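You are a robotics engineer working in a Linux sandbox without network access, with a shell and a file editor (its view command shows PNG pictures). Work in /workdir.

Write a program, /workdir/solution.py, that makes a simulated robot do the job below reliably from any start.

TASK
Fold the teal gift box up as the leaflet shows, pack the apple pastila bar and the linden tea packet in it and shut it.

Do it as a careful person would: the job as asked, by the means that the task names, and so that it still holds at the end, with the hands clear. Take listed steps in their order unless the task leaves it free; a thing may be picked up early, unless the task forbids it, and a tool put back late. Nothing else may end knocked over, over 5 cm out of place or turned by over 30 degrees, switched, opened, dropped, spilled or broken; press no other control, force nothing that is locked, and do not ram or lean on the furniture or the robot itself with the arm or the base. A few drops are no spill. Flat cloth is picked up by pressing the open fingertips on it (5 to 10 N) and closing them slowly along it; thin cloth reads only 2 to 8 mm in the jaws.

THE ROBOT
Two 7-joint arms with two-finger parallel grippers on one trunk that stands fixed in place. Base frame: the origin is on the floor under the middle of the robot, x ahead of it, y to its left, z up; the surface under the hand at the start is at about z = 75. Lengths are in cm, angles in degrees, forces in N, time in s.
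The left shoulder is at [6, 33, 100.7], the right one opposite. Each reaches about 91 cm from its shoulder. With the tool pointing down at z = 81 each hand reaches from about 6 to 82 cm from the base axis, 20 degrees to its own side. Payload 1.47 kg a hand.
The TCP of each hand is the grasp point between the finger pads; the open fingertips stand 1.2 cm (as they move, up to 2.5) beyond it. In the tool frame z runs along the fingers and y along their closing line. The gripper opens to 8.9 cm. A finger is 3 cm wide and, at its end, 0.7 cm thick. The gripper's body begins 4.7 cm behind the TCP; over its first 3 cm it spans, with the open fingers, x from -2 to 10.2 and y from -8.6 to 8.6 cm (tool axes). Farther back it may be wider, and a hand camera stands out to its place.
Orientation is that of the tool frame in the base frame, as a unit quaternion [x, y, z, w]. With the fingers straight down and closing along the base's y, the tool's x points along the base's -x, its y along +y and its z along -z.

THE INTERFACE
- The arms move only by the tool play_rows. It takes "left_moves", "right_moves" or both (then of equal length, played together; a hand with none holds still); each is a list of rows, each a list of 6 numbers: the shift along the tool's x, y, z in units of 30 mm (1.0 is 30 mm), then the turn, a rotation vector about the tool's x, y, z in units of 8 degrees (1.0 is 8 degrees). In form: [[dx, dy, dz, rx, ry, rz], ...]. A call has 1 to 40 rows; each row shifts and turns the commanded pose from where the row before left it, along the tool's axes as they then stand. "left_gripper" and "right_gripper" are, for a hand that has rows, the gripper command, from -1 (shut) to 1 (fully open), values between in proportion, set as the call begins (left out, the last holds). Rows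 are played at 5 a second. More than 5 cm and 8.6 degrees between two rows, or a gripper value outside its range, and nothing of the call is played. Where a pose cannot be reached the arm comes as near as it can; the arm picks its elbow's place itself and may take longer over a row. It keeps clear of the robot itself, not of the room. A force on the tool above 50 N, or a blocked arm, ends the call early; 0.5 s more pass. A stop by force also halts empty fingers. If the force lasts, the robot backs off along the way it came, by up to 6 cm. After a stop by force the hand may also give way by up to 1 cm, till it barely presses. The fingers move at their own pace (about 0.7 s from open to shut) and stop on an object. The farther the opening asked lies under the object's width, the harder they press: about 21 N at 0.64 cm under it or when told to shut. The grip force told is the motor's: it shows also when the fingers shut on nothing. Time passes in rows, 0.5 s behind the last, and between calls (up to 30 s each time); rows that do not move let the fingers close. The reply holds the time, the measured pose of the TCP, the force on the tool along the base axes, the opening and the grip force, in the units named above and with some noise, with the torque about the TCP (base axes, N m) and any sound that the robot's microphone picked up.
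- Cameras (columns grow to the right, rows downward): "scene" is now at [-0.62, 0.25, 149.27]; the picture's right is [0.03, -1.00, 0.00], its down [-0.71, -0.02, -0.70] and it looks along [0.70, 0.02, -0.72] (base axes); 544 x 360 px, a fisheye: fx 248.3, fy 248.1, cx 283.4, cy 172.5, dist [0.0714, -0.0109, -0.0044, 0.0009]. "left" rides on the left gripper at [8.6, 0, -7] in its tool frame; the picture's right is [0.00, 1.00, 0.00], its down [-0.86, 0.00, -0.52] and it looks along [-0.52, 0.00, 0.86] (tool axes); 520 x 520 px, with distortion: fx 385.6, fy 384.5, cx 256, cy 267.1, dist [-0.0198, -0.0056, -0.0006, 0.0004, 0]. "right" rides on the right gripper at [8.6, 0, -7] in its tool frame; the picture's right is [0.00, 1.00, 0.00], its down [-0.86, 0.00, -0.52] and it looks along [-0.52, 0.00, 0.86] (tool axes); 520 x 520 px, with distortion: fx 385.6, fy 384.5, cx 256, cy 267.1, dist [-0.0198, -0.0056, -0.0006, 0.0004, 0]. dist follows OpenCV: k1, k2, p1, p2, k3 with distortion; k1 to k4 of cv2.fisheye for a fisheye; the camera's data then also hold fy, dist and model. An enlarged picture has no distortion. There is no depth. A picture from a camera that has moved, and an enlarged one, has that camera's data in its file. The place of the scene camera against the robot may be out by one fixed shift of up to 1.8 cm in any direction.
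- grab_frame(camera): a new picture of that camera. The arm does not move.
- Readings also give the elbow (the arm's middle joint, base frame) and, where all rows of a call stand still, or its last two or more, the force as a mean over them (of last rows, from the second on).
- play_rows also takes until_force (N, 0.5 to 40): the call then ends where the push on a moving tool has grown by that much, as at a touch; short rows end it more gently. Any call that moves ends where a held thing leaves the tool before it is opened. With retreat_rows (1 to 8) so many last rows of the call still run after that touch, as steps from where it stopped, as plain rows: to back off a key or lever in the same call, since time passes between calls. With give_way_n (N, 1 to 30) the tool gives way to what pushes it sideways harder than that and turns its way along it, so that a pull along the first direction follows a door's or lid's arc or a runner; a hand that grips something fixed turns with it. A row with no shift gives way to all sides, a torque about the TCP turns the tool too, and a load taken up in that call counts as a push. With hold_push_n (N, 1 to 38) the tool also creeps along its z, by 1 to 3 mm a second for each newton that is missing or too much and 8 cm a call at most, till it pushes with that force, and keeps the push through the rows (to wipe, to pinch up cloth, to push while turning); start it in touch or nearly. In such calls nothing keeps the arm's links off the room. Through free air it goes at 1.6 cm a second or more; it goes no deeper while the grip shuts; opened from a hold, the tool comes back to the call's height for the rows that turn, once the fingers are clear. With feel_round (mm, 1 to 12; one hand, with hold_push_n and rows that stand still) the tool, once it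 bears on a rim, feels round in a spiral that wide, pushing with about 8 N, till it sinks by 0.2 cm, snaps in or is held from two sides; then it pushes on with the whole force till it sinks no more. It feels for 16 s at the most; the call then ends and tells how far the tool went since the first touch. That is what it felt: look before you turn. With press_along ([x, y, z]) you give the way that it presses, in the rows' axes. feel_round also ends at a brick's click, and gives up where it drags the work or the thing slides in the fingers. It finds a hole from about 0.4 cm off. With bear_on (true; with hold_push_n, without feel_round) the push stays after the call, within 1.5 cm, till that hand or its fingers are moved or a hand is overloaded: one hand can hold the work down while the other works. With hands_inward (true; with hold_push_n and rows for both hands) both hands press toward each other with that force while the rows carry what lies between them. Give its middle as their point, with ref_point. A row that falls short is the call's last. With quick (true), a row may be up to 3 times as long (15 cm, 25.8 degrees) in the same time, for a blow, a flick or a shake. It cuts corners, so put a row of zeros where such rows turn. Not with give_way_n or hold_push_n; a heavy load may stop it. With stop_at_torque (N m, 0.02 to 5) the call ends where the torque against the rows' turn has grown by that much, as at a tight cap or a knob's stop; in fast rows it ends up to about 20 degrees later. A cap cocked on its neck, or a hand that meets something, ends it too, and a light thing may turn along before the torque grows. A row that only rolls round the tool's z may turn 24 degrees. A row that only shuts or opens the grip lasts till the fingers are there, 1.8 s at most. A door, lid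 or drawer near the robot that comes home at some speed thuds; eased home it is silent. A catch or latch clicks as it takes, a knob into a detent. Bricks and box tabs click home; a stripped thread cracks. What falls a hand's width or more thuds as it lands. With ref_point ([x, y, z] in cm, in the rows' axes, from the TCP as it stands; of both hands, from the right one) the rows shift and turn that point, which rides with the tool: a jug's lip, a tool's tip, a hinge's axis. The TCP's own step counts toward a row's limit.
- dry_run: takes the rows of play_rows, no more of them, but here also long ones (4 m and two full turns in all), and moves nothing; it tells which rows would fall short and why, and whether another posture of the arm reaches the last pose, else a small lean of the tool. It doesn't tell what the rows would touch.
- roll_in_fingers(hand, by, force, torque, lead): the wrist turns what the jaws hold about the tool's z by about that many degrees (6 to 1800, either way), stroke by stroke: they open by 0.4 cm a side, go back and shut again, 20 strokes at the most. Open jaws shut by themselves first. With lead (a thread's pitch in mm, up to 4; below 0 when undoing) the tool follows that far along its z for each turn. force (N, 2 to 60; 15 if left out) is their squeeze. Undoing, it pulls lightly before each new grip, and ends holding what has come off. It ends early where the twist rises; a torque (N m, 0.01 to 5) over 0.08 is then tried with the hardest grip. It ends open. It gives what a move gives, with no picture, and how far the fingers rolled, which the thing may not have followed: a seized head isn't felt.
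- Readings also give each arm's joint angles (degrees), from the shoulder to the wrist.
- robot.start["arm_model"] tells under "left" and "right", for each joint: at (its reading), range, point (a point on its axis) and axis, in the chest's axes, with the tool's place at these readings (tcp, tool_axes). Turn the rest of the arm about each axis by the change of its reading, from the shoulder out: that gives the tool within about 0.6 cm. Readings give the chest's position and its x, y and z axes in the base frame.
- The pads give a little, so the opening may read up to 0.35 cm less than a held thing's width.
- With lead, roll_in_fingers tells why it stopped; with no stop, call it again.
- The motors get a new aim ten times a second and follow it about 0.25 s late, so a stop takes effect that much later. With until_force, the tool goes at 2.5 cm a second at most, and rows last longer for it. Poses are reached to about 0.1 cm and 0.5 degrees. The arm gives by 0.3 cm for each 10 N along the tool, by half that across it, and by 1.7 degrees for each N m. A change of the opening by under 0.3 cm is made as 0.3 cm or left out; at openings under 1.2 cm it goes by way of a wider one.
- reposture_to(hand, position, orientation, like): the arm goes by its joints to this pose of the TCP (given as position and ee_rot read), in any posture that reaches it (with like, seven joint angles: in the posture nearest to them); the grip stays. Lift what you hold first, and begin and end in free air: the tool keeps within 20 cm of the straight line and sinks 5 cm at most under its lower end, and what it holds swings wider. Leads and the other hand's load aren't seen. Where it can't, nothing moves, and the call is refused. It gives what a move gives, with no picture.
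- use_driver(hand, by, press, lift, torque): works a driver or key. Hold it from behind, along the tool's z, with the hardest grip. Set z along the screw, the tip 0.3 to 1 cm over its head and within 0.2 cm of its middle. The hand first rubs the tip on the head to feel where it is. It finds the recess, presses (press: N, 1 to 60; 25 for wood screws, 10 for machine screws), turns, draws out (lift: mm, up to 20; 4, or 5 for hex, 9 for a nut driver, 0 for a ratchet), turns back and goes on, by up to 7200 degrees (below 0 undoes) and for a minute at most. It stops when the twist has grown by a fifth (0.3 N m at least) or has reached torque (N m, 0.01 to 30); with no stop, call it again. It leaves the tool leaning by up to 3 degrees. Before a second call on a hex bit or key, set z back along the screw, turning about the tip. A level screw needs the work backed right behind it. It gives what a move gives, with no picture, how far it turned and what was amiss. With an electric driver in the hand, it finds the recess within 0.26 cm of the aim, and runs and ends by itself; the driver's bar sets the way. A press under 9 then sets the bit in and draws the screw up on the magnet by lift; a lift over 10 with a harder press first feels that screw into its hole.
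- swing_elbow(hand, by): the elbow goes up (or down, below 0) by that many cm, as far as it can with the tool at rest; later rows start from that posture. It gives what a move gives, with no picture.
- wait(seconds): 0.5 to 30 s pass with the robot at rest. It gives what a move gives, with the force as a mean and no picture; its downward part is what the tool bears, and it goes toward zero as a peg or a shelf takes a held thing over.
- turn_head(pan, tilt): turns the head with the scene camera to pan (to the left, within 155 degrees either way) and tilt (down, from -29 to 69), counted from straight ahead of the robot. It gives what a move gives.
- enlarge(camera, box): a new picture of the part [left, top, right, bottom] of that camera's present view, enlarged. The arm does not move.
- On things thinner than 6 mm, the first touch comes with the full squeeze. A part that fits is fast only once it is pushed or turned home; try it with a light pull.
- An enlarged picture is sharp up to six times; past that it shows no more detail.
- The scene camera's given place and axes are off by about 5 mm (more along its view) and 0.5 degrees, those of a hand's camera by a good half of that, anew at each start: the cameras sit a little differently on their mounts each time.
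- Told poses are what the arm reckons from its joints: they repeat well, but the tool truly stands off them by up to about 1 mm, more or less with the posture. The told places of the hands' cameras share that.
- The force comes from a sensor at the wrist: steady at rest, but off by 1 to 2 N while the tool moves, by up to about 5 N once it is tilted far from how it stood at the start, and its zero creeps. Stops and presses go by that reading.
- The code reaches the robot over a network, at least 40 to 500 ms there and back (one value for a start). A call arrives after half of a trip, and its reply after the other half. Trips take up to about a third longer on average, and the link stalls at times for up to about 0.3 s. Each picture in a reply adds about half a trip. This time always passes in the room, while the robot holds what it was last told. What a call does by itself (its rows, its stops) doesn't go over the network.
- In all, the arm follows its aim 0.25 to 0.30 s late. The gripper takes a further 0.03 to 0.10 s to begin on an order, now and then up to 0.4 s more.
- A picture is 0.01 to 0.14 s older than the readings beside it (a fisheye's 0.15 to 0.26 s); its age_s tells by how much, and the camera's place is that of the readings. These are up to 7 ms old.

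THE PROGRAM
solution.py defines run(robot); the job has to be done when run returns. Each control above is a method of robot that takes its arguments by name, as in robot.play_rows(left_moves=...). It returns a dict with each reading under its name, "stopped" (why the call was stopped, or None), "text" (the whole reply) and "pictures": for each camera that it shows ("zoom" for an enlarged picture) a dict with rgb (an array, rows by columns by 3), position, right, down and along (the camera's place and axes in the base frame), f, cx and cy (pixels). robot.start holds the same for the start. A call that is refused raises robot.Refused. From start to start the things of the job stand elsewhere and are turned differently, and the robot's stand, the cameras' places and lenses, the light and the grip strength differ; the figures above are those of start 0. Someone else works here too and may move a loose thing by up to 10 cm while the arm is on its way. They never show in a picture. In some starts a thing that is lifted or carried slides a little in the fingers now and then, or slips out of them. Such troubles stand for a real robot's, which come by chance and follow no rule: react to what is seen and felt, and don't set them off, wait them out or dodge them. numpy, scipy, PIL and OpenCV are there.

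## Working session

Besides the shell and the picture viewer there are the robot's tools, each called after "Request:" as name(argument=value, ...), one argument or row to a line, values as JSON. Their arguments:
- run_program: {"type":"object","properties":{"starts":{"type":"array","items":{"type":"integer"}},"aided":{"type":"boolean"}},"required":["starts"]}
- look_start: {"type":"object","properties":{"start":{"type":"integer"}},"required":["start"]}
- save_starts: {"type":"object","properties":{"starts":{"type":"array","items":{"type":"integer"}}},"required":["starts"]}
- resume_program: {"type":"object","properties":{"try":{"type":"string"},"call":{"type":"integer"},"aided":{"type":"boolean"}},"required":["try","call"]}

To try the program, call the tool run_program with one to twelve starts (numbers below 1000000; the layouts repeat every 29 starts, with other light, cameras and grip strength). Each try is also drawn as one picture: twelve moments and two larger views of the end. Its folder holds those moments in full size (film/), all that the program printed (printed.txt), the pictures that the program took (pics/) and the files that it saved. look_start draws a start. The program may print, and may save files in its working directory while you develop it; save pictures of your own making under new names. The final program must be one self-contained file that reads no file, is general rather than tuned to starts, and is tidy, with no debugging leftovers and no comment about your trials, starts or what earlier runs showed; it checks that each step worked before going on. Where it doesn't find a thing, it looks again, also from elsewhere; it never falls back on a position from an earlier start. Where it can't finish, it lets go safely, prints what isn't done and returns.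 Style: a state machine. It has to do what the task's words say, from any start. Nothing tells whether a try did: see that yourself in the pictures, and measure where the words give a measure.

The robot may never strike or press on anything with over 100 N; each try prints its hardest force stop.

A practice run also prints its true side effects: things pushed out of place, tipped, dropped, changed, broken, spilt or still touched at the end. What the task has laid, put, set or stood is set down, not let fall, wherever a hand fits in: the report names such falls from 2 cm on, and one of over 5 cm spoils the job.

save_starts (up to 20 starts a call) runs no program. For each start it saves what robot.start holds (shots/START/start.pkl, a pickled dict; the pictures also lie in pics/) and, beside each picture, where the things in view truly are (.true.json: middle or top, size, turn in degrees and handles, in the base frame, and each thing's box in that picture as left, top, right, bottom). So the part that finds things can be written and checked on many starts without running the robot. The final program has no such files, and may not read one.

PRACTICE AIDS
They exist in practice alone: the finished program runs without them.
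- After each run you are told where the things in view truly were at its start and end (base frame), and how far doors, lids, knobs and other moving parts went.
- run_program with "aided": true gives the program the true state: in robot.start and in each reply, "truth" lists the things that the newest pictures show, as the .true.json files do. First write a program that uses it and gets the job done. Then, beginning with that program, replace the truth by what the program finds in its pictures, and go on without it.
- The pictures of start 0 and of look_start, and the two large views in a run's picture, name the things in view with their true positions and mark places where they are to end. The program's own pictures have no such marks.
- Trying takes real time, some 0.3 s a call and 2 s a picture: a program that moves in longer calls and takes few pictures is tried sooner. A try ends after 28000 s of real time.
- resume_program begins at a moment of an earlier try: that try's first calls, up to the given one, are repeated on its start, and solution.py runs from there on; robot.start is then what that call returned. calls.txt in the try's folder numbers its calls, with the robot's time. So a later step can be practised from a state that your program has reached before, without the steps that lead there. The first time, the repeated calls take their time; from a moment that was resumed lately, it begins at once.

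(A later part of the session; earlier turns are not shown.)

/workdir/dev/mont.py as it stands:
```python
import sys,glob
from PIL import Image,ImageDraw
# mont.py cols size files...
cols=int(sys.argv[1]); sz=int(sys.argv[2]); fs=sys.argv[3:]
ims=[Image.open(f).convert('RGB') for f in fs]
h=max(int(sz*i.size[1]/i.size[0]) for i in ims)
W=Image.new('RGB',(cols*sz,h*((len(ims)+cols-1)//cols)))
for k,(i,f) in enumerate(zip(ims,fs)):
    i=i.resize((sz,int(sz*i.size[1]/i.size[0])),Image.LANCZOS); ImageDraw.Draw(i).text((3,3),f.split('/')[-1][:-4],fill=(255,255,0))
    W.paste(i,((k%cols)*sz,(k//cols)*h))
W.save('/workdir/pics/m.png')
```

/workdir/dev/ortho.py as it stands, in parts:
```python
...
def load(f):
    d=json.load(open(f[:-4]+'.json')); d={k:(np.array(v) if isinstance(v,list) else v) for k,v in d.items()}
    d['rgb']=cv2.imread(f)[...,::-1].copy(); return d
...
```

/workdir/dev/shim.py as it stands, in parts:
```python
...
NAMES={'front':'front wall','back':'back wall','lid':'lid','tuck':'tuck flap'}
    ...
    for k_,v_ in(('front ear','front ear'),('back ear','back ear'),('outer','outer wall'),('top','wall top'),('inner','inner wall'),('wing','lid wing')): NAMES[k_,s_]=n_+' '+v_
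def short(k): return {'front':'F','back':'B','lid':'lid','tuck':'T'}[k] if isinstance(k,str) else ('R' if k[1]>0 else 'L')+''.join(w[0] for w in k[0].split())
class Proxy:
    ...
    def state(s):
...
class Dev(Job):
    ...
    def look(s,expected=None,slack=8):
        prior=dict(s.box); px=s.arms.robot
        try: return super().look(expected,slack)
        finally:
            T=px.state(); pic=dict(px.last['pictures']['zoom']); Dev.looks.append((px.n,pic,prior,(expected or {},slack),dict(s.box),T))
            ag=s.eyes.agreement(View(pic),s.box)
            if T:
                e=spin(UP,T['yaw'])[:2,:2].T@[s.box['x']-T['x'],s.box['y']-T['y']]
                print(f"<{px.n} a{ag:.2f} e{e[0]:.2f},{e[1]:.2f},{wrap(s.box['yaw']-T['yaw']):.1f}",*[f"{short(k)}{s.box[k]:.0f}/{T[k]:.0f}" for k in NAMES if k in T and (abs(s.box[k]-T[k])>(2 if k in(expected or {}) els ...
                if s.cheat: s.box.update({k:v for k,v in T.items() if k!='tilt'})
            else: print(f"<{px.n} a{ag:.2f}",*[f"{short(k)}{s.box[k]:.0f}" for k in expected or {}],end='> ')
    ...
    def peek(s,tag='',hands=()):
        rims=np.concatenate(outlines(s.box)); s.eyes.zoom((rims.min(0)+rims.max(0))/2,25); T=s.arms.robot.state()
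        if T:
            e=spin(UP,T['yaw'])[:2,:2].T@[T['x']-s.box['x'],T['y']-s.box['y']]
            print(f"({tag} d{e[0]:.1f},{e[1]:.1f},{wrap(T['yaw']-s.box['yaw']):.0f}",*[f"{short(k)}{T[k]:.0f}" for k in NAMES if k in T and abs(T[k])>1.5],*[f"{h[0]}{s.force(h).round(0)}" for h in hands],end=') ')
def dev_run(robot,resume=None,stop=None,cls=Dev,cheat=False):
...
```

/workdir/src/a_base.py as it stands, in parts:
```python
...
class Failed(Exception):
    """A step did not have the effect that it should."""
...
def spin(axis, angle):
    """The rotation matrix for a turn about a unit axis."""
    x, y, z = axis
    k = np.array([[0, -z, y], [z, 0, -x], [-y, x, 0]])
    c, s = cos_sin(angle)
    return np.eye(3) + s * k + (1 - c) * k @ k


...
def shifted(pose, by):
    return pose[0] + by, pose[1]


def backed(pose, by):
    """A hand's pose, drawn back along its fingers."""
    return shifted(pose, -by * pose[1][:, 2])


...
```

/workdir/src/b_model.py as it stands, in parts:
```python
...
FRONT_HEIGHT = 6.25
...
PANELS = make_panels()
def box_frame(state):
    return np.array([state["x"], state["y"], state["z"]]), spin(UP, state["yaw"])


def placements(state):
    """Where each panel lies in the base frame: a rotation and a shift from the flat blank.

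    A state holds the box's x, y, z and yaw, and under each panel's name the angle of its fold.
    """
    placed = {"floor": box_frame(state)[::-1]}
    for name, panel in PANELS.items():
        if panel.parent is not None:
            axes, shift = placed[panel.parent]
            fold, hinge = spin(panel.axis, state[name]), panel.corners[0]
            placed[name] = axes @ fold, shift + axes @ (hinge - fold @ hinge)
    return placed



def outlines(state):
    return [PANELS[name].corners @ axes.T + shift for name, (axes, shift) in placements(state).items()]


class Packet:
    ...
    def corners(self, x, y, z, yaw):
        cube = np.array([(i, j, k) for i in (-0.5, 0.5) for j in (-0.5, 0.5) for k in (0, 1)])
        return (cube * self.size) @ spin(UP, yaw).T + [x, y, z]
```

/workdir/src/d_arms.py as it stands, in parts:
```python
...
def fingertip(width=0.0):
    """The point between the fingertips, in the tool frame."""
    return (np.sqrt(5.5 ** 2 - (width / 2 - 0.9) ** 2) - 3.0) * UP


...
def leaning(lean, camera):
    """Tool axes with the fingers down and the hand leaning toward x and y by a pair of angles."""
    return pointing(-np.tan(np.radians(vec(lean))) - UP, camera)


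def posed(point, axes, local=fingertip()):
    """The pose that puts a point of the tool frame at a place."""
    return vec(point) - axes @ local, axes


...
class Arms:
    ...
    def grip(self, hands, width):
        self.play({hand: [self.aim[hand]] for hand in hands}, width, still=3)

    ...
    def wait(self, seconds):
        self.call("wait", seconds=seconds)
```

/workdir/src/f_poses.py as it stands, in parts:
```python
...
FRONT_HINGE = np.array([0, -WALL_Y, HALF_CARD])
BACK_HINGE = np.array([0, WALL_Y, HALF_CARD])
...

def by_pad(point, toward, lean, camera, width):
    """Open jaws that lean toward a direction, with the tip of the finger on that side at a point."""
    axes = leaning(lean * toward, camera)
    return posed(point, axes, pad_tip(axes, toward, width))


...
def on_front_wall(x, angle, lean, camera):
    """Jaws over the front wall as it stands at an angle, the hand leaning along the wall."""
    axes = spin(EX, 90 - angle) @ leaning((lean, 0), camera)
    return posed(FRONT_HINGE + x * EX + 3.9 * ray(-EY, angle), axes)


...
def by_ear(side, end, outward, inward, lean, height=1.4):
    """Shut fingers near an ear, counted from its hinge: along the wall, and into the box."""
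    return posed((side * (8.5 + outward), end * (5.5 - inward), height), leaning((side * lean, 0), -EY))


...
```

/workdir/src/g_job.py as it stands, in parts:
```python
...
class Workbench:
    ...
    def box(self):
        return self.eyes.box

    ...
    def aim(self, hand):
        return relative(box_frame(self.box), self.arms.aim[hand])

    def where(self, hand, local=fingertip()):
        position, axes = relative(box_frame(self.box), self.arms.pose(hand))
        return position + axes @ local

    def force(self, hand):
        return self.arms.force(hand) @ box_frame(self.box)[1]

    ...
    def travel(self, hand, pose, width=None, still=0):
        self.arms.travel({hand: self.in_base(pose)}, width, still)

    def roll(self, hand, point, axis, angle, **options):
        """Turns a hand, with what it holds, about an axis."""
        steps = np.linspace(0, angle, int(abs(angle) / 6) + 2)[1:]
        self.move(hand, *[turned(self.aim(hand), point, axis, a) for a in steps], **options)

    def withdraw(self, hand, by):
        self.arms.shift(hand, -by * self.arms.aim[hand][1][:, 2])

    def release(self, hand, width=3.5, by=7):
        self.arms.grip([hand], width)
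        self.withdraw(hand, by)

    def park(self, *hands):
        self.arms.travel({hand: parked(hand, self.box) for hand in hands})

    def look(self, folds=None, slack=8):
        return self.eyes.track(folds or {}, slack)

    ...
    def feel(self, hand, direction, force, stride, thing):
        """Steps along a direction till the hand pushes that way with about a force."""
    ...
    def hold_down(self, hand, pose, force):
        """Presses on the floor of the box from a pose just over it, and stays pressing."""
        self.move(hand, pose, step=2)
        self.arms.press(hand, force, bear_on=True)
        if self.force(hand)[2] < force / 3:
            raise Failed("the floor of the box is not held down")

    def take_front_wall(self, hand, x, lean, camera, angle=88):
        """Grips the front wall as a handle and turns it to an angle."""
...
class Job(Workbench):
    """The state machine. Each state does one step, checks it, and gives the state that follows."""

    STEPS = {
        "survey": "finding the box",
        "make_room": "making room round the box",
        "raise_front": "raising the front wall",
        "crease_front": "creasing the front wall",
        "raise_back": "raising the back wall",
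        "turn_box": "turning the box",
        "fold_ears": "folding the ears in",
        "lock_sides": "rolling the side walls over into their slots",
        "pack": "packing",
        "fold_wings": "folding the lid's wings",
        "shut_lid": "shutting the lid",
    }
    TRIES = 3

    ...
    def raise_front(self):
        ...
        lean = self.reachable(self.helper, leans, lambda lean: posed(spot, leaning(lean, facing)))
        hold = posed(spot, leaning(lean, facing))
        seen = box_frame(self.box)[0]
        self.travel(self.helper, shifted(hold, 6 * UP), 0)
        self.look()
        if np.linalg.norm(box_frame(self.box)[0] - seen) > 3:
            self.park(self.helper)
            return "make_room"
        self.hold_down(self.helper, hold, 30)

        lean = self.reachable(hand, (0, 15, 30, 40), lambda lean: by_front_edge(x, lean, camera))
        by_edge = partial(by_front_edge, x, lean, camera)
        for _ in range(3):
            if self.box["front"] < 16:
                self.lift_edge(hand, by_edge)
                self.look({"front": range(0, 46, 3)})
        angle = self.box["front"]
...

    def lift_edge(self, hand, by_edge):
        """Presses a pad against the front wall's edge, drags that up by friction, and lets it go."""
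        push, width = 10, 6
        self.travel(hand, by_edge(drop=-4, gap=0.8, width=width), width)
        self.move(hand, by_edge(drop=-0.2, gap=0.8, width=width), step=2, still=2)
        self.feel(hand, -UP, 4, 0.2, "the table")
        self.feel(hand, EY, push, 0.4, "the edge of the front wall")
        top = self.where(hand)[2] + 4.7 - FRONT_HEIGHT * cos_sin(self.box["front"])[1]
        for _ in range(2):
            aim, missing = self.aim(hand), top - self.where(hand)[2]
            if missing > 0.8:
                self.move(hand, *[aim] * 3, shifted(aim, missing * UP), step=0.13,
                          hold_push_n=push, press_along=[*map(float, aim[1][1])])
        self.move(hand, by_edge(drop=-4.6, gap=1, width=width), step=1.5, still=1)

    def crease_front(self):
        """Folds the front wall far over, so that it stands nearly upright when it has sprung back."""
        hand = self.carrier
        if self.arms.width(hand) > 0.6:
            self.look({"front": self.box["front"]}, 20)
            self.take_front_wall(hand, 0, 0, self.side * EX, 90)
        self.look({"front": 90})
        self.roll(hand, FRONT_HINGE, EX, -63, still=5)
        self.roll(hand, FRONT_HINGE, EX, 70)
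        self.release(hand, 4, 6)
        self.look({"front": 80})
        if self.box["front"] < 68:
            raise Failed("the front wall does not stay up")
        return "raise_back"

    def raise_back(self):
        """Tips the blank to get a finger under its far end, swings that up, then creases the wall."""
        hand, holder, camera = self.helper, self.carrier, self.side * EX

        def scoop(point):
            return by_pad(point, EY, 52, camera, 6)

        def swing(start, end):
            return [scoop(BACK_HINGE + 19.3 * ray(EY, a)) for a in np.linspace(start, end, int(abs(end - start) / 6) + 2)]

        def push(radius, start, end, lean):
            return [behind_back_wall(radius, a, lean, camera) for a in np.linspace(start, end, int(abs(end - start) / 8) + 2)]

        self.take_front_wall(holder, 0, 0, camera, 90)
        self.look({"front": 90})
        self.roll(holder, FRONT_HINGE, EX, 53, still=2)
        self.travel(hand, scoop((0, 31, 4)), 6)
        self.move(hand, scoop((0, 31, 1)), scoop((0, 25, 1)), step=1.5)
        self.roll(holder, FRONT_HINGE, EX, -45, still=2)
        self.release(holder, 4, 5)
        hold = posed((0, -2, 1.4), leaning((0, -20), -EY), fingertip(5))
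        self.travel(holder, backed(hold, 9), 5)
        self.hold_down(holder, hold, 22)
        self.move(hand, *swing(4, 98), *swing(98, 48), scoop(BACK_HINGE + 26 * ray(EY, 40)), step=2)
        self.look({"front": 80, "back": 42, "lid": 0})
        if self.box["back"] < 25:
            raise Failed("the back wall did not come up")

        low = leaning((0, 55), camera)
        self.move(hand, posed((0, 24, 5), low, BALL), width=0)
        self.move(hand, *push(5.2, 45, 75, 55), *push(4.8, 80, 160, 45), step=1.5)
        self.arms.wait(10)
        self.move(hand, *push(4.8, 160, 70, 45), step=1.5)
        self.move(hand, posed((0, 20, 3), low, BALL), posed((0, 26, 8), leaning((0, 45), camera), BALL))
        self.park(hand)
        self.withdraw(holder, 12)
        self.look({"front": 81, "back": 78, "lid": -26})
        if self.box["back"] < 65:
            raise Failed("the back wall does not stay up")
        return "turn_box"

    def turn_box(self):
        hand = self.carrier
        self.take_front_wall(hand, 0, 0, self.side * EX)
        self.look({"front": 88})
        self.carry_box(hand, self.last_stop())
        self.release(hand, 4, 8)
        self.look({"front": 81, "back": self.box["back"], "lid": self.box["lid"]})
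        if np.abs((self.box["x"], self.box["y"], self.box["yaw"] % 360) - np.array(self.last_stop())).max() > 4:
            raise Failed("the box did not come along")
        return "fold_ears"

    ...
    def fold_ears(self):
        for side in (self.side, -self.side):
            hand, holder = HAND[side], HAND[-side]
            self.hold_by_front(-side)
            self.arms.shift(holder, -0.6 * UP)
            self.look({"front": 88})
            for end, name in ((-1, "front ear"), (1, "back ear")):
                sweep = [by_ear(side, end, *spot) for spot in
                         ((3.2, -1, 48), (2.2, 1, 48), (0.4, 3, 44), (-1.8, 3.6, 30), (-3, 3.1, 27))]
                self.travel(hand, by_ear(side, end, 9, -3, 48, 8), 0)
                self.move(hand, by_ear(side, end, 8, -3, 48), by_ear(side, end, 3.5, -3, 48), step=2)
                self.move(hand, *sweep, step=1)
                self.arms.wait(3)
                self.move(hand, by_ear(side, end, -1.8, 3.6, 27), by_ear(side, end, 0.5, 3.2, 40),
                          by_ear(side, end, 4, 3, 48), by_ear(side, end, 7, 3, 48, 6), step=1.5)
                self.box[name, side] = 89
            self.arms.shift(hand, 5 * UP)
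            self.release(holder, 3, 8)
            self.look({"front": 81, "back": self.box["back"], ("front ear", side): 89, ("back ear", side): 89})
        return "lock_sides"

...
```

```bash
cd /workdir && python - <<'E'
import re
p='src/g_job.py'; s=open(p).read()
a=s.index('    def lift_edge(self'); b=s.index('    def crease_front(self')
s=s[:a]+'''    def lift_edge(self, hand, by_edge):
        """Presses a pad against the front wall's edge, drags that up by friction, and lets it go."""
        push, width = 20, 6
        self.travel(hand, by_edge(drop=-4, gap=0.8, width=width), width)
        self.move(hand, by_edge(drop=-0.2, gap=0.8, width=width), step=2, still=2)
        self.feel(hand, -UP, 4, 0.2, "the table")
        stages = np.linspace(self.box["front"], 46, 4)
        for start, end in zip(stages, stages[1:]):
            self.feel(hand, EY, push, 0.4, "the edge of the front wall")
            arc = [FRONT_HEIGHT * (ray(-EY, a) - ray(-EY, start)) for a in np.linspace(start, end, 11)[1:]]
            self.move(hand, *[shifted(self.aim(hand), step) for step in arc], still=2)
            if -self.force(hand)[1] < 3:
                break
            push *= 0.8
        self.move(hand, shifted(self.aim(hand), -1.5 * EY), by_edge(drop=-4.6, gap=1, width=width), step=1, still=1)

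'''+s[b:]
s=s.replace("self.hold_down(self.helper, hold, 30)","self.hold_down(self.helper, hold, 35)")
s=s.replace('''        self.take_front_wall(holder, 0, 0, camera, 90)
        self.look({"front": 90})
        self.roll(holder, FRONT_HINGE, EX, 53, still=2)
''','''        rest = self.box["front"]
        self.take_front_wall(holder, 0, 0, camera, 90)
        self.look({"front": 90})
        self.tip_blank(holder, rest)
''')
s=s.replace('''        self.roll(holder, FRONT_HINGE, EX, -45, still=2)
''','''        self.move(holder, *[on_front_wall(0, a, 0, camera) for a in np.linspace(tipped, rest, 9)], still=2)
        self.box["floor"] = 0
''')
s=s.replace("        self.tip_blank(holder, rest)\n","        tipped = self.tip_blank(holder, rest - 46)\n")
s=s.replace('''        self.look({"front": 80, "back": 42, "lid": 0})
''','''        self.look({"back": range(0, 61, 4), "front": rest, "lid": 0})
''')
s=s.replace('''    def turn_box(self):''','''    def tip_blank(self, hand, angle):
        """Turns the front wall outward till its crease has lifted the blank's far end; tells the wall's angle."""
        turned_to = 90
        for _ in range(4):
            self.roll(hand, FRONT_HINGE, EX, turned_to - angle, still=2)
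            self.look({"floor": range(13), "front": angle + 8}, 4)
            if self.box["floor"] > 3.5:
                return angle
            turned_to, angle = angle, max(angle - 8 + self.box["floor"], 12)
        raise Failed("the blank does not tip")

    def turn_box(self):''')
s=s.replace('''        self.roll(hand, FRONT_HINGE, EX, -63, still=5)
''','''        self.roll(hand, FRONT_HINGE, EX, -64)
        self.arms.wait(10)
''').replace("self.roll(hand, FRONT_HINGE, EX, 70)","self.roll(hand, FRONT_HINGE, EX, 72)")
open(p,'w').write(s)
p='src/b_model.py'; s=open(p).read()
a=s.index('    placed = {"floor": box_frame'); b=s.index('def outlines(')
s=s[:a]+'''    placed = {}
    for name, panel in PANELS.items():
        axes, shift = placed[panel.parent] if panel.parent else box_frame(state)[::-1]
        fold, hinge = spin(panel.axis, state[name]), panel.corners[0]
        placed[name] = axes @ fold, shift + axes @ (hinge - fold @ hinge)
    return placed


'''+s[b:]
s=s.replace("under each panel's name the angle of its fold.\n","under each panel's name the angle of its fold.\n    The floor's is the angle by which it is tipped about its front edge.\n")
open(p,'w').write(s)
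p='dev/shim.py'; s=open(p).read()
s=s.replace("""*([f"tilt{T['tilt']}"] if T['tilt']>1 else [])""","""*([f"tilt{s.box['floor']:.1f}/{T['tilt']}"] if T['tilt']>1 or s.box['floor'] else [])""")
s=s.replace("{'front':'F',","{'floor':'tilt','front':'F',")
open(p,'w').write(s)
E
cat > solution.py <<'E'
import sys; sys.path.insert(0,'/workdir/dev')
from shim import *
class D(Dev):
    def lift_edge(s,hand,pad):
        s.loud=np.array([0,3,2.08]); super().lift_edge(hand,pad); s.loud=None
    loud=None
    def move(s,hand,*way,**o):
        r=super().move(hand,*way,**o)
        if s.loud is not None:
            print(s.where(hand,s.loud)[1:],s.force(hand).round(0),s.force(s.helper).round(0))
            if len(way)>5: s.peek(); print()
        return r
def run(robot):
    Job.TRIES=1
    j=dev_run(robot,'060_start5/job_038*',cls=D,stop='lock_sides')
E
python -c "
import sys; sys.path.insert(0,'dev')
from shim import *
print(PANELS['floor'].axis,PANELS['floor'].corners[0])"
```

```text
[ 1.  0. -0.] [-8.83 -5.4   0.15]
```

Request:
resume_program(
  try="runs/065_start5",
  call=38,
  aided=true,
)

```text
start 5: the program ran to its end; ended at 221 s after 72 calls; force stops 0; side effects: none; picture: runs/066_start5/film.png
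truly, at the start (base frame, cm): teal gift box middle [49.0, -1.4, 75.1], turned -69.0 degrees; apple pastila bar middle [53.2, 32.0, 75.9], turned -88.0 degrees; teal gift box inside top [49.4, -1.3, 75.3], turned -69.0 degrees; linden tea packet middle [51.8, -35.9, 75.9], turned 99.0 degrees; teal gift box right front ear middle [45.1, -14.6, 75.1], turned to -0.0 degrees (shut 90.0, open 0.0); teal gift box right inner wall middle [55.9, -19.0, 75.1], turned to 0.0 degrees (shut 90.0, open 0.0); teal gift box right wall top middle [54.7, -15.8, 75.1], turned to 0.0 degrees (shut 90.0, open 0.0); teal gift box right outer wall middle [53.4, -12.6, 75.1], turned to -0.0 degrees (shut 90.0, open 0.0); teal gift box left inner wall middle [42.1, 16.2, 75.1], turned to 0.0 degrees (shut 90.0, open 0.0); teal gift box left wall top middle [43.3, 13.0, 75.1], turned to 0.0 degrees (shut 90.0, open 0.0); teal gift box left outer wall middle [44.6, 9.8, 75.1], turned to -0.0 degrees (shut 90.0, open 0.0); teal gift box front wall middle [41.1, -4.5, 75.1], turned to 0.0 degrees (shut 90.0, open 0.0); teal gift box left back ear middle [52.9, 11.8, 75.1], turned to 0.0 degrees (shut 90.0, open 0.0); teal gift box left front ear middle [37.2, 5.7, 75.1], turned to -0.0 degrees (shut 90.0, open 0.0); teal gift box right back ear middle [60.8, -8.4, 75.1], turned to 0.0 degrees (shut 90.0, open 0.0); teal gift box left lid wing middle [61.1, 14.1, 75.1], turned to 0.0 degrees (shut 90.0, open 0.0)
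truly, at the end (base frame, cm): teal gift box middle [44.2, -9.6, 75.9], turned 0.0 degrees; apple pastila bar middle [60.9, 31.7, 75.9], turned -88.0 degrees; teal gift box inside top [44.2, -9.2, 76.0], turned 0.0 degrees; linden tea packet middle [59.1, -38.8, 75.9], turned 99.0 degrees; scrap tray middle [48.5, 64.5, 76.4], turned -90.0 degrees; teal gift box left front ear middle [33.3, -15.3, 79.7], turned to -9.5 degrees (shut 90.0, open 0.0); teal gift box front wall middle [44.2, -14.9, 79.8], turned to 82.9 degrees (shut 90.0, open 0.0); teal gift box tuck flap middle [44.2, 14.3, 77.3], turned to 52.1 degrees (shut 90.0, open 0.0); teal gift box right front ear middle [55.0, -15.3, 79.7], turned to -9.5 degrees (shut 90.0, open 0.0)
truly, parts that move: teal gift box right front ear turns from 90 (shut) to 0 (open) degrees: -0 at the start, -28 to -0 on the way, -9.5 at the end; teal gift box right inner wall turns from 90 (shut) to 0 (open) degrees: 0 at the start, 0 to 0 on the way, 0 at the end; teal gift box right wall top turns from 90 (shut) to 0 (open) degrees: 0 at the start, 0 to 0 on the way, 0 at the end; teal gift box right outer wall turns from 90 (shut) to 0 (open) degrees: -0 at the start, -0 to 0.8 on the way, 0.2 at the end; teal gift box left inner wall turns from 90 (shut) to 0 (open) degrees: 0 at the start, 0 to 0 on the way, -0 at the end; teal gift box left wall top turns from 90 (shut) to 0 (open) degrees: 0 at the start, 0 to 0 on the way, -0 at the end; teal gift box left outer wall turns from 90 (shut) to 0 (open) degrees: -0 at the start, -0 to 0.4 on the way, 0.2 at the end; teal gift box front wall turns from 90 (shut) to 0 (open) degrees: 0 at the start, 0 to 148.6 on the way, 82.9 at the end

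#38 raise_front t66: <39 a0.99 e0.05,0.01,0.6> <41 a0.97 e0.06,-0.01,0.1> [-12.56   0.23] [-0.  0.  0.] [-8. -9. 34.]
[-12.56   0.12] [-0.  0.  2.] [-8. -8. 34.]
[-12.57   0.09] [ 0. -1.  5.] [-8. -8. 34.]
[-12.46   0.07] [ 1. -4.  8.] [-8. -8. 34.]
[-11.9    0.08] [ 0. -4.  6.] [-8. -8. 34.]
[-11.55   0.11] [ 1. -4.  7.] [-8. -8. 33.]
[-11.22   0.07] [ 0. -5.  7.] [-8. -8. 33.]
[-10.99   0.05] [ 1. -8.  8.] [-8. -6. 34.]
[-10.72   0.01] [  2. -13.  11.] [-7. -4. 33.]
[-10.61   0.  ] [  2. -17.  11.] [-6. -3. 34.]
[-10.21   1.18] [  3. -12.  -0.] [-6. -0. 35.]
( d0.4,1.1,1 F10) 
[-10.15   1.17] [  2. -14.   1.] [-6. -0. 35.]
[-9.41  2.81] [  3. -14.   3.] [-5.  2. 34.]
( d0.4,1.3,0 F26) 
[-8.16  4.51] [  3. -13.   9.] [-5.  2. 34.]
( d0.4,1.3,0 F45) 
[-12.74   4.67] [-0. -0.  0.] [-5.  1. 34.]
<63 a0.88 e0.07,-0.04,0.3> w0.27 <72 a0.96 e0.07,-0.03,-0.0 F91/89> 
#73 crease_front t130: <74 a0.94 e0.10,-0.07,0.3> <80 a0.82 e0.10,-0.06,-0.0 Rfe0/-13 Lfe0/-13> 
#80 raise_back t150: w0.27 <85 a0.86 e0.12,-0.13,-0.2 Rfe0/-13 Lfe0/-13> <87 a0.94 e0.09,0.07,0.2 tilt13.2/13> <97 a0.85 e0.11,-0.09,0.2 F83/86> [98 stop: stopped in row 5 (left hand): the held thing left the tool; the comman] [105 stop: stopped in row 3 (right hand): the held thing left the tool; the comma] <107 a0.02 e-0.21,1.01,-0.1 B78/9 tilt0.0/8> Trouble in raising the back wall: the box does not look as it should.
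Not done: raising the back wall, turning the box, folding the ears in, rolling the side walls over into their slots, packing, folding the lid's wings, shutting the lid.
real 466s
```

View /workdir/runs/066_start5/film.png

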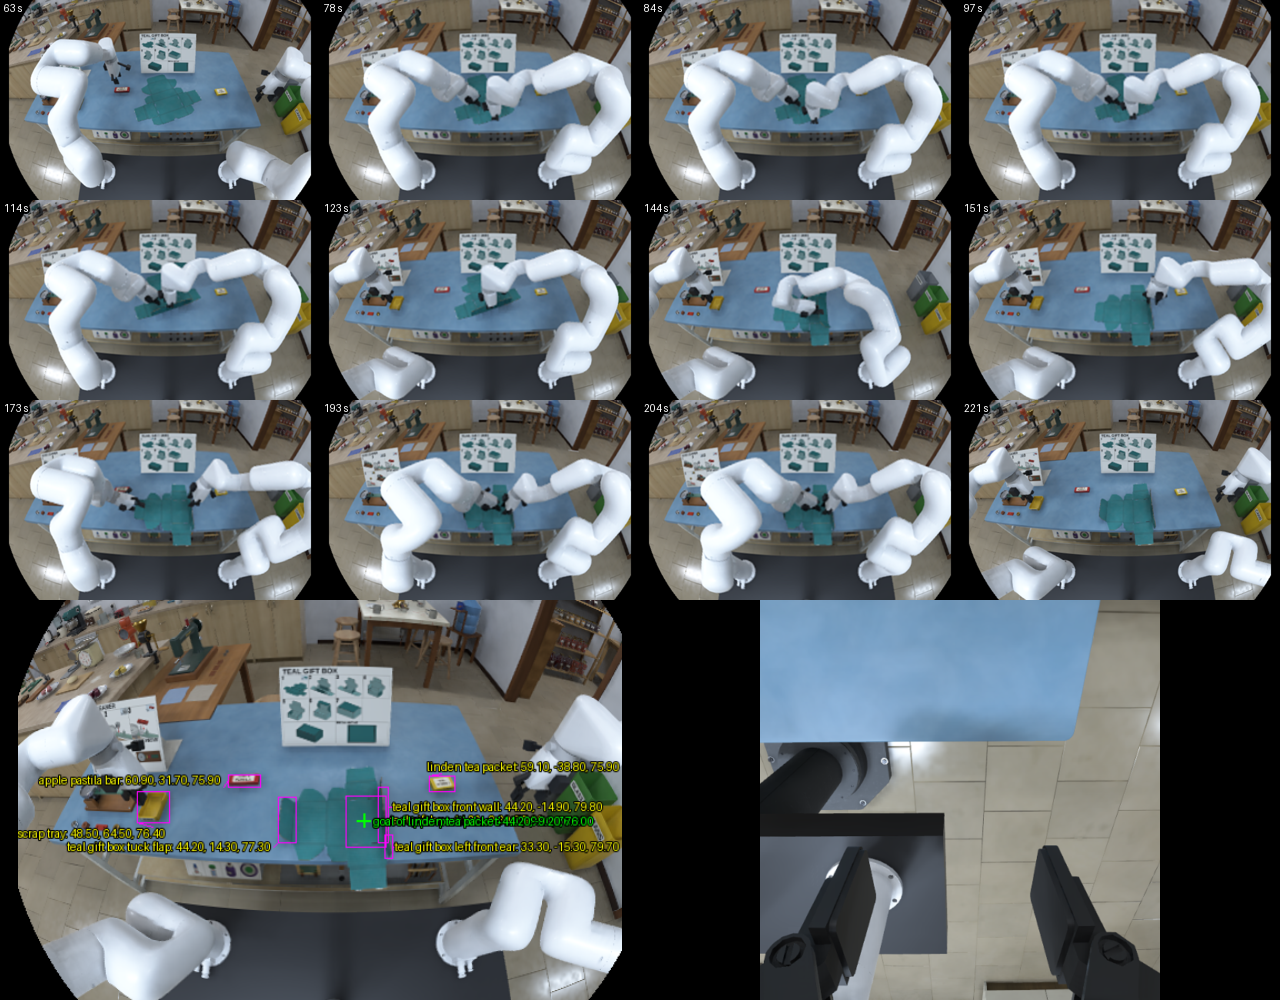

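```bash
cd /workdir; sed -n '80,115p' runs/066_start5/calls.txt | cut -c1-150; ls runs/066_start5/pics | tail; python - <<'E'
import pickle,sys
sys.path.insert(0,'dev')
from shim import *
for n,pic,prior,fs,res,T in pickle.load(open('runs/066_start5/looks.pkl','rb'))[-4:]:
    print(n,{short(k) if k in NAMES else k:round(v,1) for k,v in T.items()})
E
```

```text
80 150.3 s enlarge
81 151.4 s play_rows
82 152.7 s play_rows
83 154.6 s play_rows
84 155.6 s play_rows
85 155.7 s enlarge
86 158.7 s play_rows
87 158.8 s enlarge
88 161.7 s play_rows
89 163.5 s play_rows
90 166.4 s play_rows
91 168.2 s play_rows
92 169.5 s play_rows
93 172.8 s play_rows
94 174.4 s play_rows
95 176.4 s play_rows
96 183.5 s play_rows
97 183.6 s enlarge
98 186.2 s play_rows
99 187.2 s play_rows
100 193.3 s play_rows
101 203.8 s wait
102 207.1 s play_rows
103 209.2 s play_rows
104 212.0 s play_rows
105 213.0 s play_rows
106 214.4 s play_rows
107 214.6 s enlarge
108 216.5 s play_rows
109 218.1 s play_rows
110 221.4 s play_rows
102_zoom.json
102_zoom.png
108_zoom.json
108_zoom.png
110_zoom.json
110_zoom.png
123_zoom.json
123_zoom.png
135_zoom.json
135_zoom.png
85 {'x': np.float64(43.8), 'y': np.float64(-8.0), 'yaw': np.float64(0.4), 'tilt': 0, 'F': 89.8, 'B': -0.0, 'Rfe': -13.1, 'Rbe': 0.9, 'Ro': 0.4, 'Rt': 0.0, 'Ri': 0.0, 'Lfe': -13.1, 'Lbe': 0.2, 'Lo': 0.0, 'Lt': -0.0, 'Li': -0.0}
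87 {'x': np.float64(43.8), 'y': np.float64(-8.2), 'yaw': np.float64(0.0), 'tilt': 13, 'F': 49.3, 'B': -0.2, 'Rfe': -6.3, 'Rbe': 0.9, 'Ro': 0.4, 'Rt': 0.0, 'Ri': 0.0, 'Lfe': -5.5, 'Lbe': 0.2, 'Lo': 0.1, 'Lt': -0.0, 'Li': -0.0}
97 {'x': np.float64(43.9), 'y': np.float64(-8.5), 'yaw': np.float64(-0.4), 'tilt': 0, 'F': 86.1, 'B': 36.3, 'lid': 0.8, 'T': 1.4, 'Rfe': -9.5, 'Rbe': 0.9, 'Ro': 0.8, 'Rt': 0.0, 'Lfe': -9.5, 'Lbe': 0.2, 'Lo': 0.4, 'Lt': -0.0}
107 {'x': np.float64(44.2), 'y': np.float64(-9.6), 'yaw': np.float64(0.0), 'tilt': 8, 'F': 82.9, 'B': 9.1, 'Rfe': -9.5, 'Rbe': 0.9, 'Ro': 0.2, 'Rt': 0.0, 'Ri': 0.0, 'Lfe': -9.5, 'Lbe': 0.2, 'Lo': 0.2, 'Lt': -0.0, 'Li': -0.0}
```

```bash
cd /workdir && head -1 runs/039*/printed.txt | cut -c380-; for r in 036 037 038 040 054 055; do grep -o "rel:[^|]*B[0-9]*[^|]*" runs/${r}*/printed.txt | head -2;  grep -o "near:[^|]*|" runs/${r}*/printed.txt | head -2; done; ls runs/066_start5/pics; python dev/mont.py 3 420 $(ls runs/066_start5/pics/*zoom.png | tail -3)
```

```text
-5 Lfe-5 B47 lid2 T2 | rel:[-7.2 -0. 21.6] F80 Rfe-5 Lfe-5 B40 | 
rel:[0.7 0.1 0.3] F80 Rfe-5 Lfe-5 B66 lid2 d0.2,-0.5,-0 
rel:[0.2 0.4 0.4] F90 Rfe-5 Lt29 Lbe89 Li6 Lo48 Lfe92 B74 lid-27 
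rel:[-0.2 -0.3 0.1] F80 B77 d0.3,0.0,0 
rel:[ 0.3 0.2 -0.3] F81 Lo48 B75 Lt23 
rel:[-0.4 -0.2 0.4] F89 Ro47 B91 Rt30 
051_zoom.json
051_zoom.png
054_zoom.json
054_zoom.png
073_zoom.json
073_zoom.png
076_zoom.json
076_zoom.png
079_zoom.json
079_zoom.png
081_zoom.json
081_zoom.png
092_zoom.json
092_zoom.png
095_zoom.json
095_zoom.png
102_zoom.json
102_zoom.png
108_zoom.json
108_zoom.png
110_zoom.json
110_zoom.png
123_zoom.json
123_zoom.png
135_zoom.json
135_zoom.png
```

View /workdir/pics/m.png

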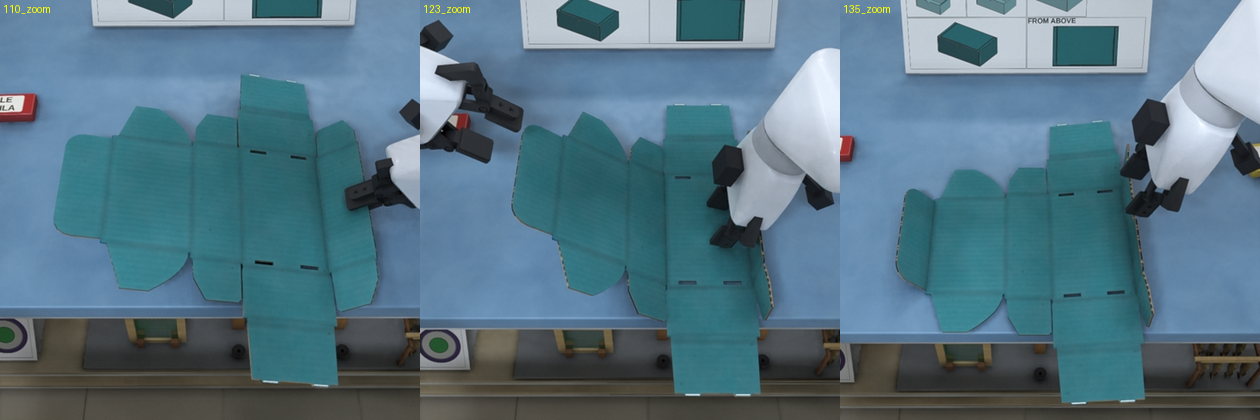

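```bash
cd /workdir && python - <<'E'
p='src/f_poses.py'; s=open(p).read()
s=s.replace('''def by_pad(point''','''def sweep(pose_for, *stops):
    """The poses for arguments that run through some stops in small steps."""
    stops = np.array(stops, float).reshape(len(stops), -1)
    return [pose_for(*arguments) for start, end in zip(stops, stops[1:])
            for arguments in np.linspace(start, end, int(np.abs(end - start).max() / 7) + 2)[1:]]


def by_pad(point''',1)
open(p,'w').write(s)
p='src/g_job.py'; s=open(p).read()
a=s.index('    def raise_back(self'); b=s.index('    def turn_box(self')
s=s[:a]+'''    def raise_back(self):
        """Tips the blank to get a finger under its far end, and swings that up."""
        hand, holder, camera = self.helper, self.carrier, self.side * EX
        rest = self.box["front"]

        def scoop(y, z):
            return by_pad((0, y, z), EY, 52, camera, 6)

        def swing(radius, angle):
            return scoop(*(BACK_HINGE + radius * ray(EY, angle))[1:])

        self.take_front_wall(holder, 0, 0, camera, 90)
        self.look({"front": 90})
        self.travel(hand, scoop(34, 5), 6)
        tipped = self.tip_blank(holder, rest - 38)
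        self.move(hand, scoop(32, 1), scoop(25, 1), step=1.5)
        self.roll(holder, FRONT_HINGE, EX, tipped - rest, still=2)
        self.box.update(floor=0, front=rest)
        self.release(holder, 4, 5)
        self.hold_floor(holder)
        self.move(hand, *sweep(swing, (19.3, 0), (19.3, 96), (19.3, 45)), swing(28, 40), step=2)
        self.look({"back": range(0, 61, 4), "front": rest, "lid": 0})
        if self.box["back"] < 25:
            raise Failed("the back wall did not come up")
        return "crease_back"

    def tip_blank(self, hand, angle):
        """Turns the front wall outward till its crease has lifted the blank's far end; tells the wall's angle."""
        turned_to = 90
        for _ in range(5):
            self.roll(hand, FRONT_HINGE, EX, turned_to - angle, still=2)
            self.look({"floor": range(15), "front": angle + 8}, 4)
            if 3.5 < self.box["floor"] < 7.5:
                return angle
            turned_to, angle = angle, angle + self.box["floor"] - 5.5
        raise Failed("the blank does not tip")

    def hold_floor(self, hand):
        hold = posed((0, -2, 1.4), leaning((0, -20), -EY), fingertip(5))
        self.travel(hand, backed(hold, 9), 5)
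        self.hold_down(hand, hold, 22)

    def crease_back(self):
        """Pushes the back wall far over with shut fingers, while the other hand holds the floor."""
        hand, holder, rest = self.helper, self.carrier, self.box["back"]
        push = partial(behind_back_wall, camera=self.side * EX)
        self.arms.grip([hand], 0)
        self.move(hand, push(28, rest - 6, 65), push(20, rest - 6, 65), step=2)
        self.move(hand, *sweep(push, (20, rest - 6, 65), (20, 82, 60), (4.8, 84, 50), (4.8, 160, 45)), step=1.5)
        self.arms.wait(10)
        self.move(hand, *sweep(push, (4.8, 160, 45), (4.8, 70, 48)), step=1.5)
        self.move(hand, push(15, 15, 55), push(22, 22, 45))
        self.park(hand)
        self.withdraw(holder, 12)
        self.look({"back": range(40, 91, 4), "front": self.box["front"], "lid": range(-45, 1, 5)})
        if self.box["back"] < 65:
            raise Failed("the back wall does not stay up")
        return "turn_box"

'''+s[b:]
s=s.replace('''        "turn_box": "turning''','''        "crease_back": "creasing the back wall",
        "turn_box": "turning''')
s=s.replace('''                sweep = [by_ear(side, end, *spot) for spot in
                         ((3.2''','''                push = [by_ear(side, end, *spot) for spot in
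                        ((3.2''').replace("self.move(hand, *sweep, step=1)","self.move(hand, *push, step=1)")
open(p,'w').write(s)
E
cat > solution.py <<'E'
import sys; sys.path.insert(0,'/workdir/dev')
from shim import *
class D(Dev):
    loud=False
    def crease_back(s):
        s.loud=True; r=super().crease_back(); s.loud=False; return r
    def move(s,hand,*way,**o):
        r=super().move(hand,*way,**o)
        if s.loud and len(way)>5: s.peek('',['left','right'])
        return r
def run(robot):
    Job.TRIES=1
    j=dev_run(robot,'066_start5/job_080*',cls=D,stop='lock_sides')
E
```

```text
(no output)
```

Request:
resume_program(
  try="runs/066_start5",
  call=80,
  aided=true,
)

```text
start 5: the program ran to its end; ended at 329 s after 79 calls; force stops 0; side effects: none; picture: runs/067_start5/film.png
truly, at the start (base frame, cm): teal gift box middle [49.0, -1.4, 75.1], turned -69.0 degrees; apple pastila bar middle [53.2, 32.0, 75.9], turned -88.0 degrees; teal gift box inside top [49.4, -1.3, 75.3], turned -69.0 degrees; linden tea packet middle [51.8, -35.9, 75.9], turned 99.0 degrees; teal gift box right front ear middle [45.1, -14.6, 75.1], turned to -0.0 degrees (shut 90.0, open 0.0); teal gift box right inner wall middle [55.9, -19.0, 75.1], turned to 0.0 degrees (shut 90.0, open 0.0); teal gift box right wall top middle [54.7, -15.8, 75.1], turned to 0.0 degrees (shut 90.0, open 0.0); teal gift box right outer wall middle [53.4, -12.6, 75.1], turned to -0.0 degrees (shut 90.0, open 0.0); teal gift box left inner wall middle [42.1, 16.2, 75.1], turned to 0.0 degrees (shut 90.0, open 0.0); teal gift box left wall top middle [43.3, 13.0, 75.1], turned to 0.0 degrees (shut 90.0, open 0.0); teal gift box left outer wall middle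 [44.6, 9.8, 75.1], turned to -0.0 degrees (shut 90.0, open 0.0); teal gift box front wall middle [41.1, -4.5, 75.1], turned to 0.0 degrees (shut 90.0, open 0.0); teal gift box left back ear middle [52.9, 11.8, 75.1], turned to 0.0 degrees (shut 90.0, open 0.0); teal gift box left front ear middle [37.2, 5.7, 75.1], turned to -0.0 degrees (shut 90.0, open 0.0); teal gift box right back ear middle [60.8, -8.4, 75.1], turned to 0.0 degrees (shut 90.0, open 0.0); teal gift box left lid wing middle [61.1, 14.1, 75.1], turned to 0.0 degrees (shut 90.0, open 0.0)
truly, at the end (base frame, cm): teal gift box middle [48.8, -0.1, 75.1], turned 90.0 degrees; apple pastila bar middle [60.9, 31.7, 75.9], turned -88.0 degrees; teal gift box inside top [48.4, -0.1, 75.3], turned 90.0 degrees; linden tea packet middle [59.1, -38.8, 75.9], turned 99.0 degrees; teal gift box right front ear middle [51.9, 8.4, 78.2], turned to 90.4 degrees (shut 90.0, open 0.0); teal gift box left lid wing middle [38.0, -10.1, 84.9], turned to 0.2 degrees (shut 90.0, open 0.0); teal gift box front wall middle [54.3, 0.0, 78.3], turned to 88.0 degrees (shut 90.0, open 0.0); teal gift box left back ear middle [44.9, -8.6, 78.7], turned to 89.2 degrees (shut 90.0, open 0.0); teal gift box left inner wall middle [48.9, -19.0, 75.2], turned to -0.0 degrees (shut 90.0, open 0.0); teal gift box left wall top middle [48.8, -15.5, 75.2], turned to -0.0 degrees (shut 90.0, open 0.0); teal gift box right back ear middle [44.9, 8.5, 78.7], turned to 88.4 degrees (shut 90.0, open 0.0); teal gift box left outer wall middle [48.8, -12.1, 75.2], turned to 0.0 degrees (shut 90.0, open 0.0); teal gift box left front ear middle [51.9, -8.6, 78.2], turned to 88.9 degrees (shut 90.0, open 0.0); teal gift box right outer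 wall middle [48.7, 11.9, 75.2], turned to 0.0 degrees (shut 90.0, open 0.0); teal gift box right wall top middle [48.7, 15.4, 75.2], turned to 0.0 degrees (shut 90.0, open 0.0); teal gift box right lid wing middle [37.9, 9.9, 84.9], turned to 0.7 degrees (shut 90.0, open 0.0)
truly, parts that move: teal gift box right front ear turns from 90 (shut) to 0 (open) degrees: -0 at the start, -28 to 158.9 on the way, 90.4 at the end; teal gift box right inner wall turns from 90 (shut) to 0 (open) degrees: 0 at the start, 0 to 0 on the way, 0 at the end; teal gift box right wall top turns from 90 (shut) to 0 (open) degrees: 0 at the start, 0 to 0 on the way, 0 at the end; teal gift box right outer wall turns from 90 (shut) to 0 (open) degrees: -0 at the start, -0 to 0.8 on the way, 0 at the end; teal gift box left inner wall turns from 90 (shut) to 0 (open) degrees: 0 at the start, 0 to 0 on the way, -0 at the end; teal gift box left wall top turns from 90 (shut) to 0 (open) degrees: 0 at the start, 0 to 0 on the way, -0 at the end; teal gift box left outer wall turns from 90 (shut) to 0 (open) degrees: -0 at the start, -0 to 0.6 on the way, 0 at the end; teal gift box front wall turns from 90 (shut) to 0 (open) degrees: 0 at the start, 0 to 148.6 on the way, 88 at the end

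#80 raise_back t150: w0.27 <85 a0.87 e0.12,-0.09,0.2 Rfe0/-13 Lfe0/-13> <88 a0.88 e0.11,-0.03,0.2 tilt5.1/5> <98 a0.85 e0.12,-0.04,0.3 F83/86> 
#98 crease_back t187: ( d0.1,-0.3,-1 F86 B144 lid-52 Rfe-10 Rbe-17 Lfe-10 Lbe-17 l[-5. 19. 17.] r[-2. -6. 22.]) ( d0.1,-0.3,-1 F86 B88 lid-30 Rfe-10 Rbe-13 Lfe-10 Lbe-13 l[ 0. -0.  1.] r[-3. -5. 22.]) [108 stop: stopped in row 3 (right hand): the held thing left the tool; the comma] <110 a0.81 e0.04,-0.03,0.1 Rbe0/-13 Lbe0/-13> 
#110 turn_box t222: w0.27 <115 a0.67 e0.06,0.27,0.1 F85/88 Rbe0/-13 Lbe0/-13> <119 a0.54 e-0.06,-0.05,0.1 B75/78 lid-33/-30 Rbe0/-13 Lbe0/-13> 
#119 fold_ears t238: w0.27 <125 a0.51 e-0.06,-0.06,0.0 Rbe0/-13 Lbe0/-13> <139 a0.58 e-0.06,-0.02,0.2 Lbe0/-13> w0.27 <145 a0.55 e-0.08,0.02,0.0 Lbe0/-13> <159 a0.85 e-0.08,0.01,0.2> 
#159 lock_sides t329: real 524s
```

```bash
cd /workdir && python - <<'E'
p='src/g_job.py'; s=open(p).read()
s=s.replace('''        self.look({"front": 80})
''','''        self.look({"front": 80, ("front ear", 1): -8, ("front ear", -1): -8})
''')
s=s.replace('''        self.look({"back": range(40, 91, 4), "front": self.box["front"], "lid": range(-45, 1, 5)})
''','''        self.look({"back": range(40, 91, 4), "lid": range(-45, 1, 5), "front": self.box["front"],
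                   ("back ear", 1): -8, ("back ear", -1): -8})
''')
open(p,'w').write(s)
E
cat > solution.py <<'E'
import sys; sys.path.insert(0,'/workdir/dev')
from shim import *
class D(Dev):
    def bend_side(s,side):
        super().bend_side(side); s.peek('bent')
    def square_walls(s,h):
        s.peek('presq'); super().square_walls(h); s.peek('sq',[h])
    def roll_side_in(s,side):
        super().roll_side_in(side); s.peek('rolled')
def run(robot):
    Job.TRIES=1
    j=dev_run(robot,'067_start5/job_159*',cls=D)
E
```

```text
(no output)
```

Request:
resume_program(
  try="runs/067_start5",
  call=159,
  aided=true,
)

```text
start 5: the program ran to its end; ended at 415 s after 48 calls; force stops 0; side effects: none; picture: runs/068_start5/film.png
truly, at the start (base frame, cm): teal gift box middle [49.0, -1.4, 75.1], turned -69.0 degrees; apple pastila bar middle [53.2, 32.0, 75.9], turned -88.0 degrees; teal gift box inside top [49.4, -1.3, 75.3], turned -69.0 degrees; linden tea packet middle [51.8, -35.9, 75.9], turned 99.0 degrees; teal gift box right front ear middle [45.1, -14.6, 75.1], turned to -0.0 degrees (shut 90.0, open 0.0); teal gift box right inner wall middle [55.9, -19.0, 75.1], turned to 0.0 degrees (shut 90.0, open 0.0); teal gift box right wall top middle [54.7, -15.8, 75.1], turned to 0.0 degrees (shut 90.0, open 0.0); teal gift box right outer wall middle [53.4, -12.6, 75.1], turned to -0.0 degrees (shut 90.0, open 0.0); teal gift box left inner wall middle [42.1, 16.2, 75.1], turned to 0.0 degrees (shut 90.0, open 0.0); teal gift box left wall top middle [43.3, 13.0, 75.1], turned to 0.0 degrees (shut 90.0, open 0.0); teal gift box left outer wall middle [44.6, 9.8, 75.1], turned to -0.0 degrees (shut 90.0, open 0.0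); teal gift box front wall middle [41.1, -4.5, 75.1], turned to 0.0 degrees (shut 90.0, open 0.0); teal gift box left back ear middle [52.9, 11.8, 75.1], turned to 0.0 degrees (shut 90.0, open 0.0); teal gift box left front ear middle [37.2, 5.7, 75.1], turned to -0.0 degrees (shut 90.0, open 0.0); teal gift box right back ear middle [60.8, -8.4, 75.1], turned to 0.0 degrees (shut 90.0, open 0.0); teal gift box left lid wing middle [61.1, 14.1, 75.1], turned to 0.0 degrees (shut 90.0, open 0.0)
truly, at the end (base frame, cm): teal gift box middle [48.6, -0.3, 75.1], turned 91.0 degrees; apple pastila bar middle [60.9, 31.7, 75.9], turned -88.0 degrees; teal gift box inside top [48.2, -0.3, 75.3], turned 91.0 degrees; linden tea packet middle [59.1, -38.8, 75.9], turned 99.0 degrees; scrap tray middle [48.5, 64.5, 76.4], turned -90.0 degrees; teal gift box left lid wing middle [39.3, -10.4, 85.6], turned to 0.2 degrees (shut 90.0, open 0.0); teal gift box right lid wing middle [39.2, 9.6, 85.6], turned to 0.7 degrees (shut 90.0, open 0.0); teal gift box right inner wall middle [48.4, 18.6, 75.3], turned to 0.0 degrees (shut 90.0, open 0.0); teal gift box left wall top middle [48.7, -13.0, 80.4], turned to 50.6 degrees (shut 90.0, open 0.0); teal gift box right wall top middle [48.5, 15.2, 75.2], turned to 0.2 degrees (shut 90.0, open 0.0)
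truly, parts that move: teal gift box right front ear turns from 90 (shut) to 0 (open) degrees: -0 at the start, -0 to 90.4 on the way, 90.4 at the end; teal gift box right inner wall turns from 90 (shut) to 0 (open) degrees: 0 at the start, 0 to 0 on the way, 0 at the end; teal gift box right wall top turns from 90 (shut) to 0 (open) degrees: 0 at the start, 0 to 0.2 on the way, 0.2 at the end; teal gift box right outer wall turns from 90 (shut) to 0 (open) degrees: -0 at the start, -0 to 7.5 on the way, 0.6 at the end; teal gift box left inner wall turns from 90 (shut) to 0 (open) degrees: 0 at the start, 0 to 110.7 on the way, 58.5 at the end; teal gift box left wall top turns from 90 (shut) to 0 (open) degrees: 0 at the start, 0 to 98.9 on the way, 50.6 at the end; teal gift box left outer wall turns from 90 (shut) to 0 (open) degrees: -0 at the start, -0 to 90.4 on the way, 51.2 at the end; teal gift box front wall turns from 90 (shut) to 0 (open) degrees: 0 at the start, 0 to 92.5 on the way, 88.8 at the end

#159 lock_sides t329: w0.3 <164 a0.80 e-0.02,0.01,0.2> (bent d0.0,-0.0,-0 F88 B74 lid-30 Rbe90 Lo47 Lt28) (presq d0.2,-0.0,0 F88 B74 Rbe92 Lfe90 Lbe99 Lo90 Lt67 Li36) (sq d0.1,-0.0,0 F91 B91 Rbe91 Lfe90 Lbe90 Lo90 Lt74 Li31 l[ 2. -3.  7.]) w0.95 (rolled d-0.1,0.1,0 F92 B92 Rbe90 Lfe89 Lbe89 Lo52 Lt54 Li58) Trouble in rolling the side walls over into their slots: the side wall's tabs did not click in.
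Not done: rolling the side walls over into their slots, packing, folding the lid's wings, shutting the lid.
real 260s
```

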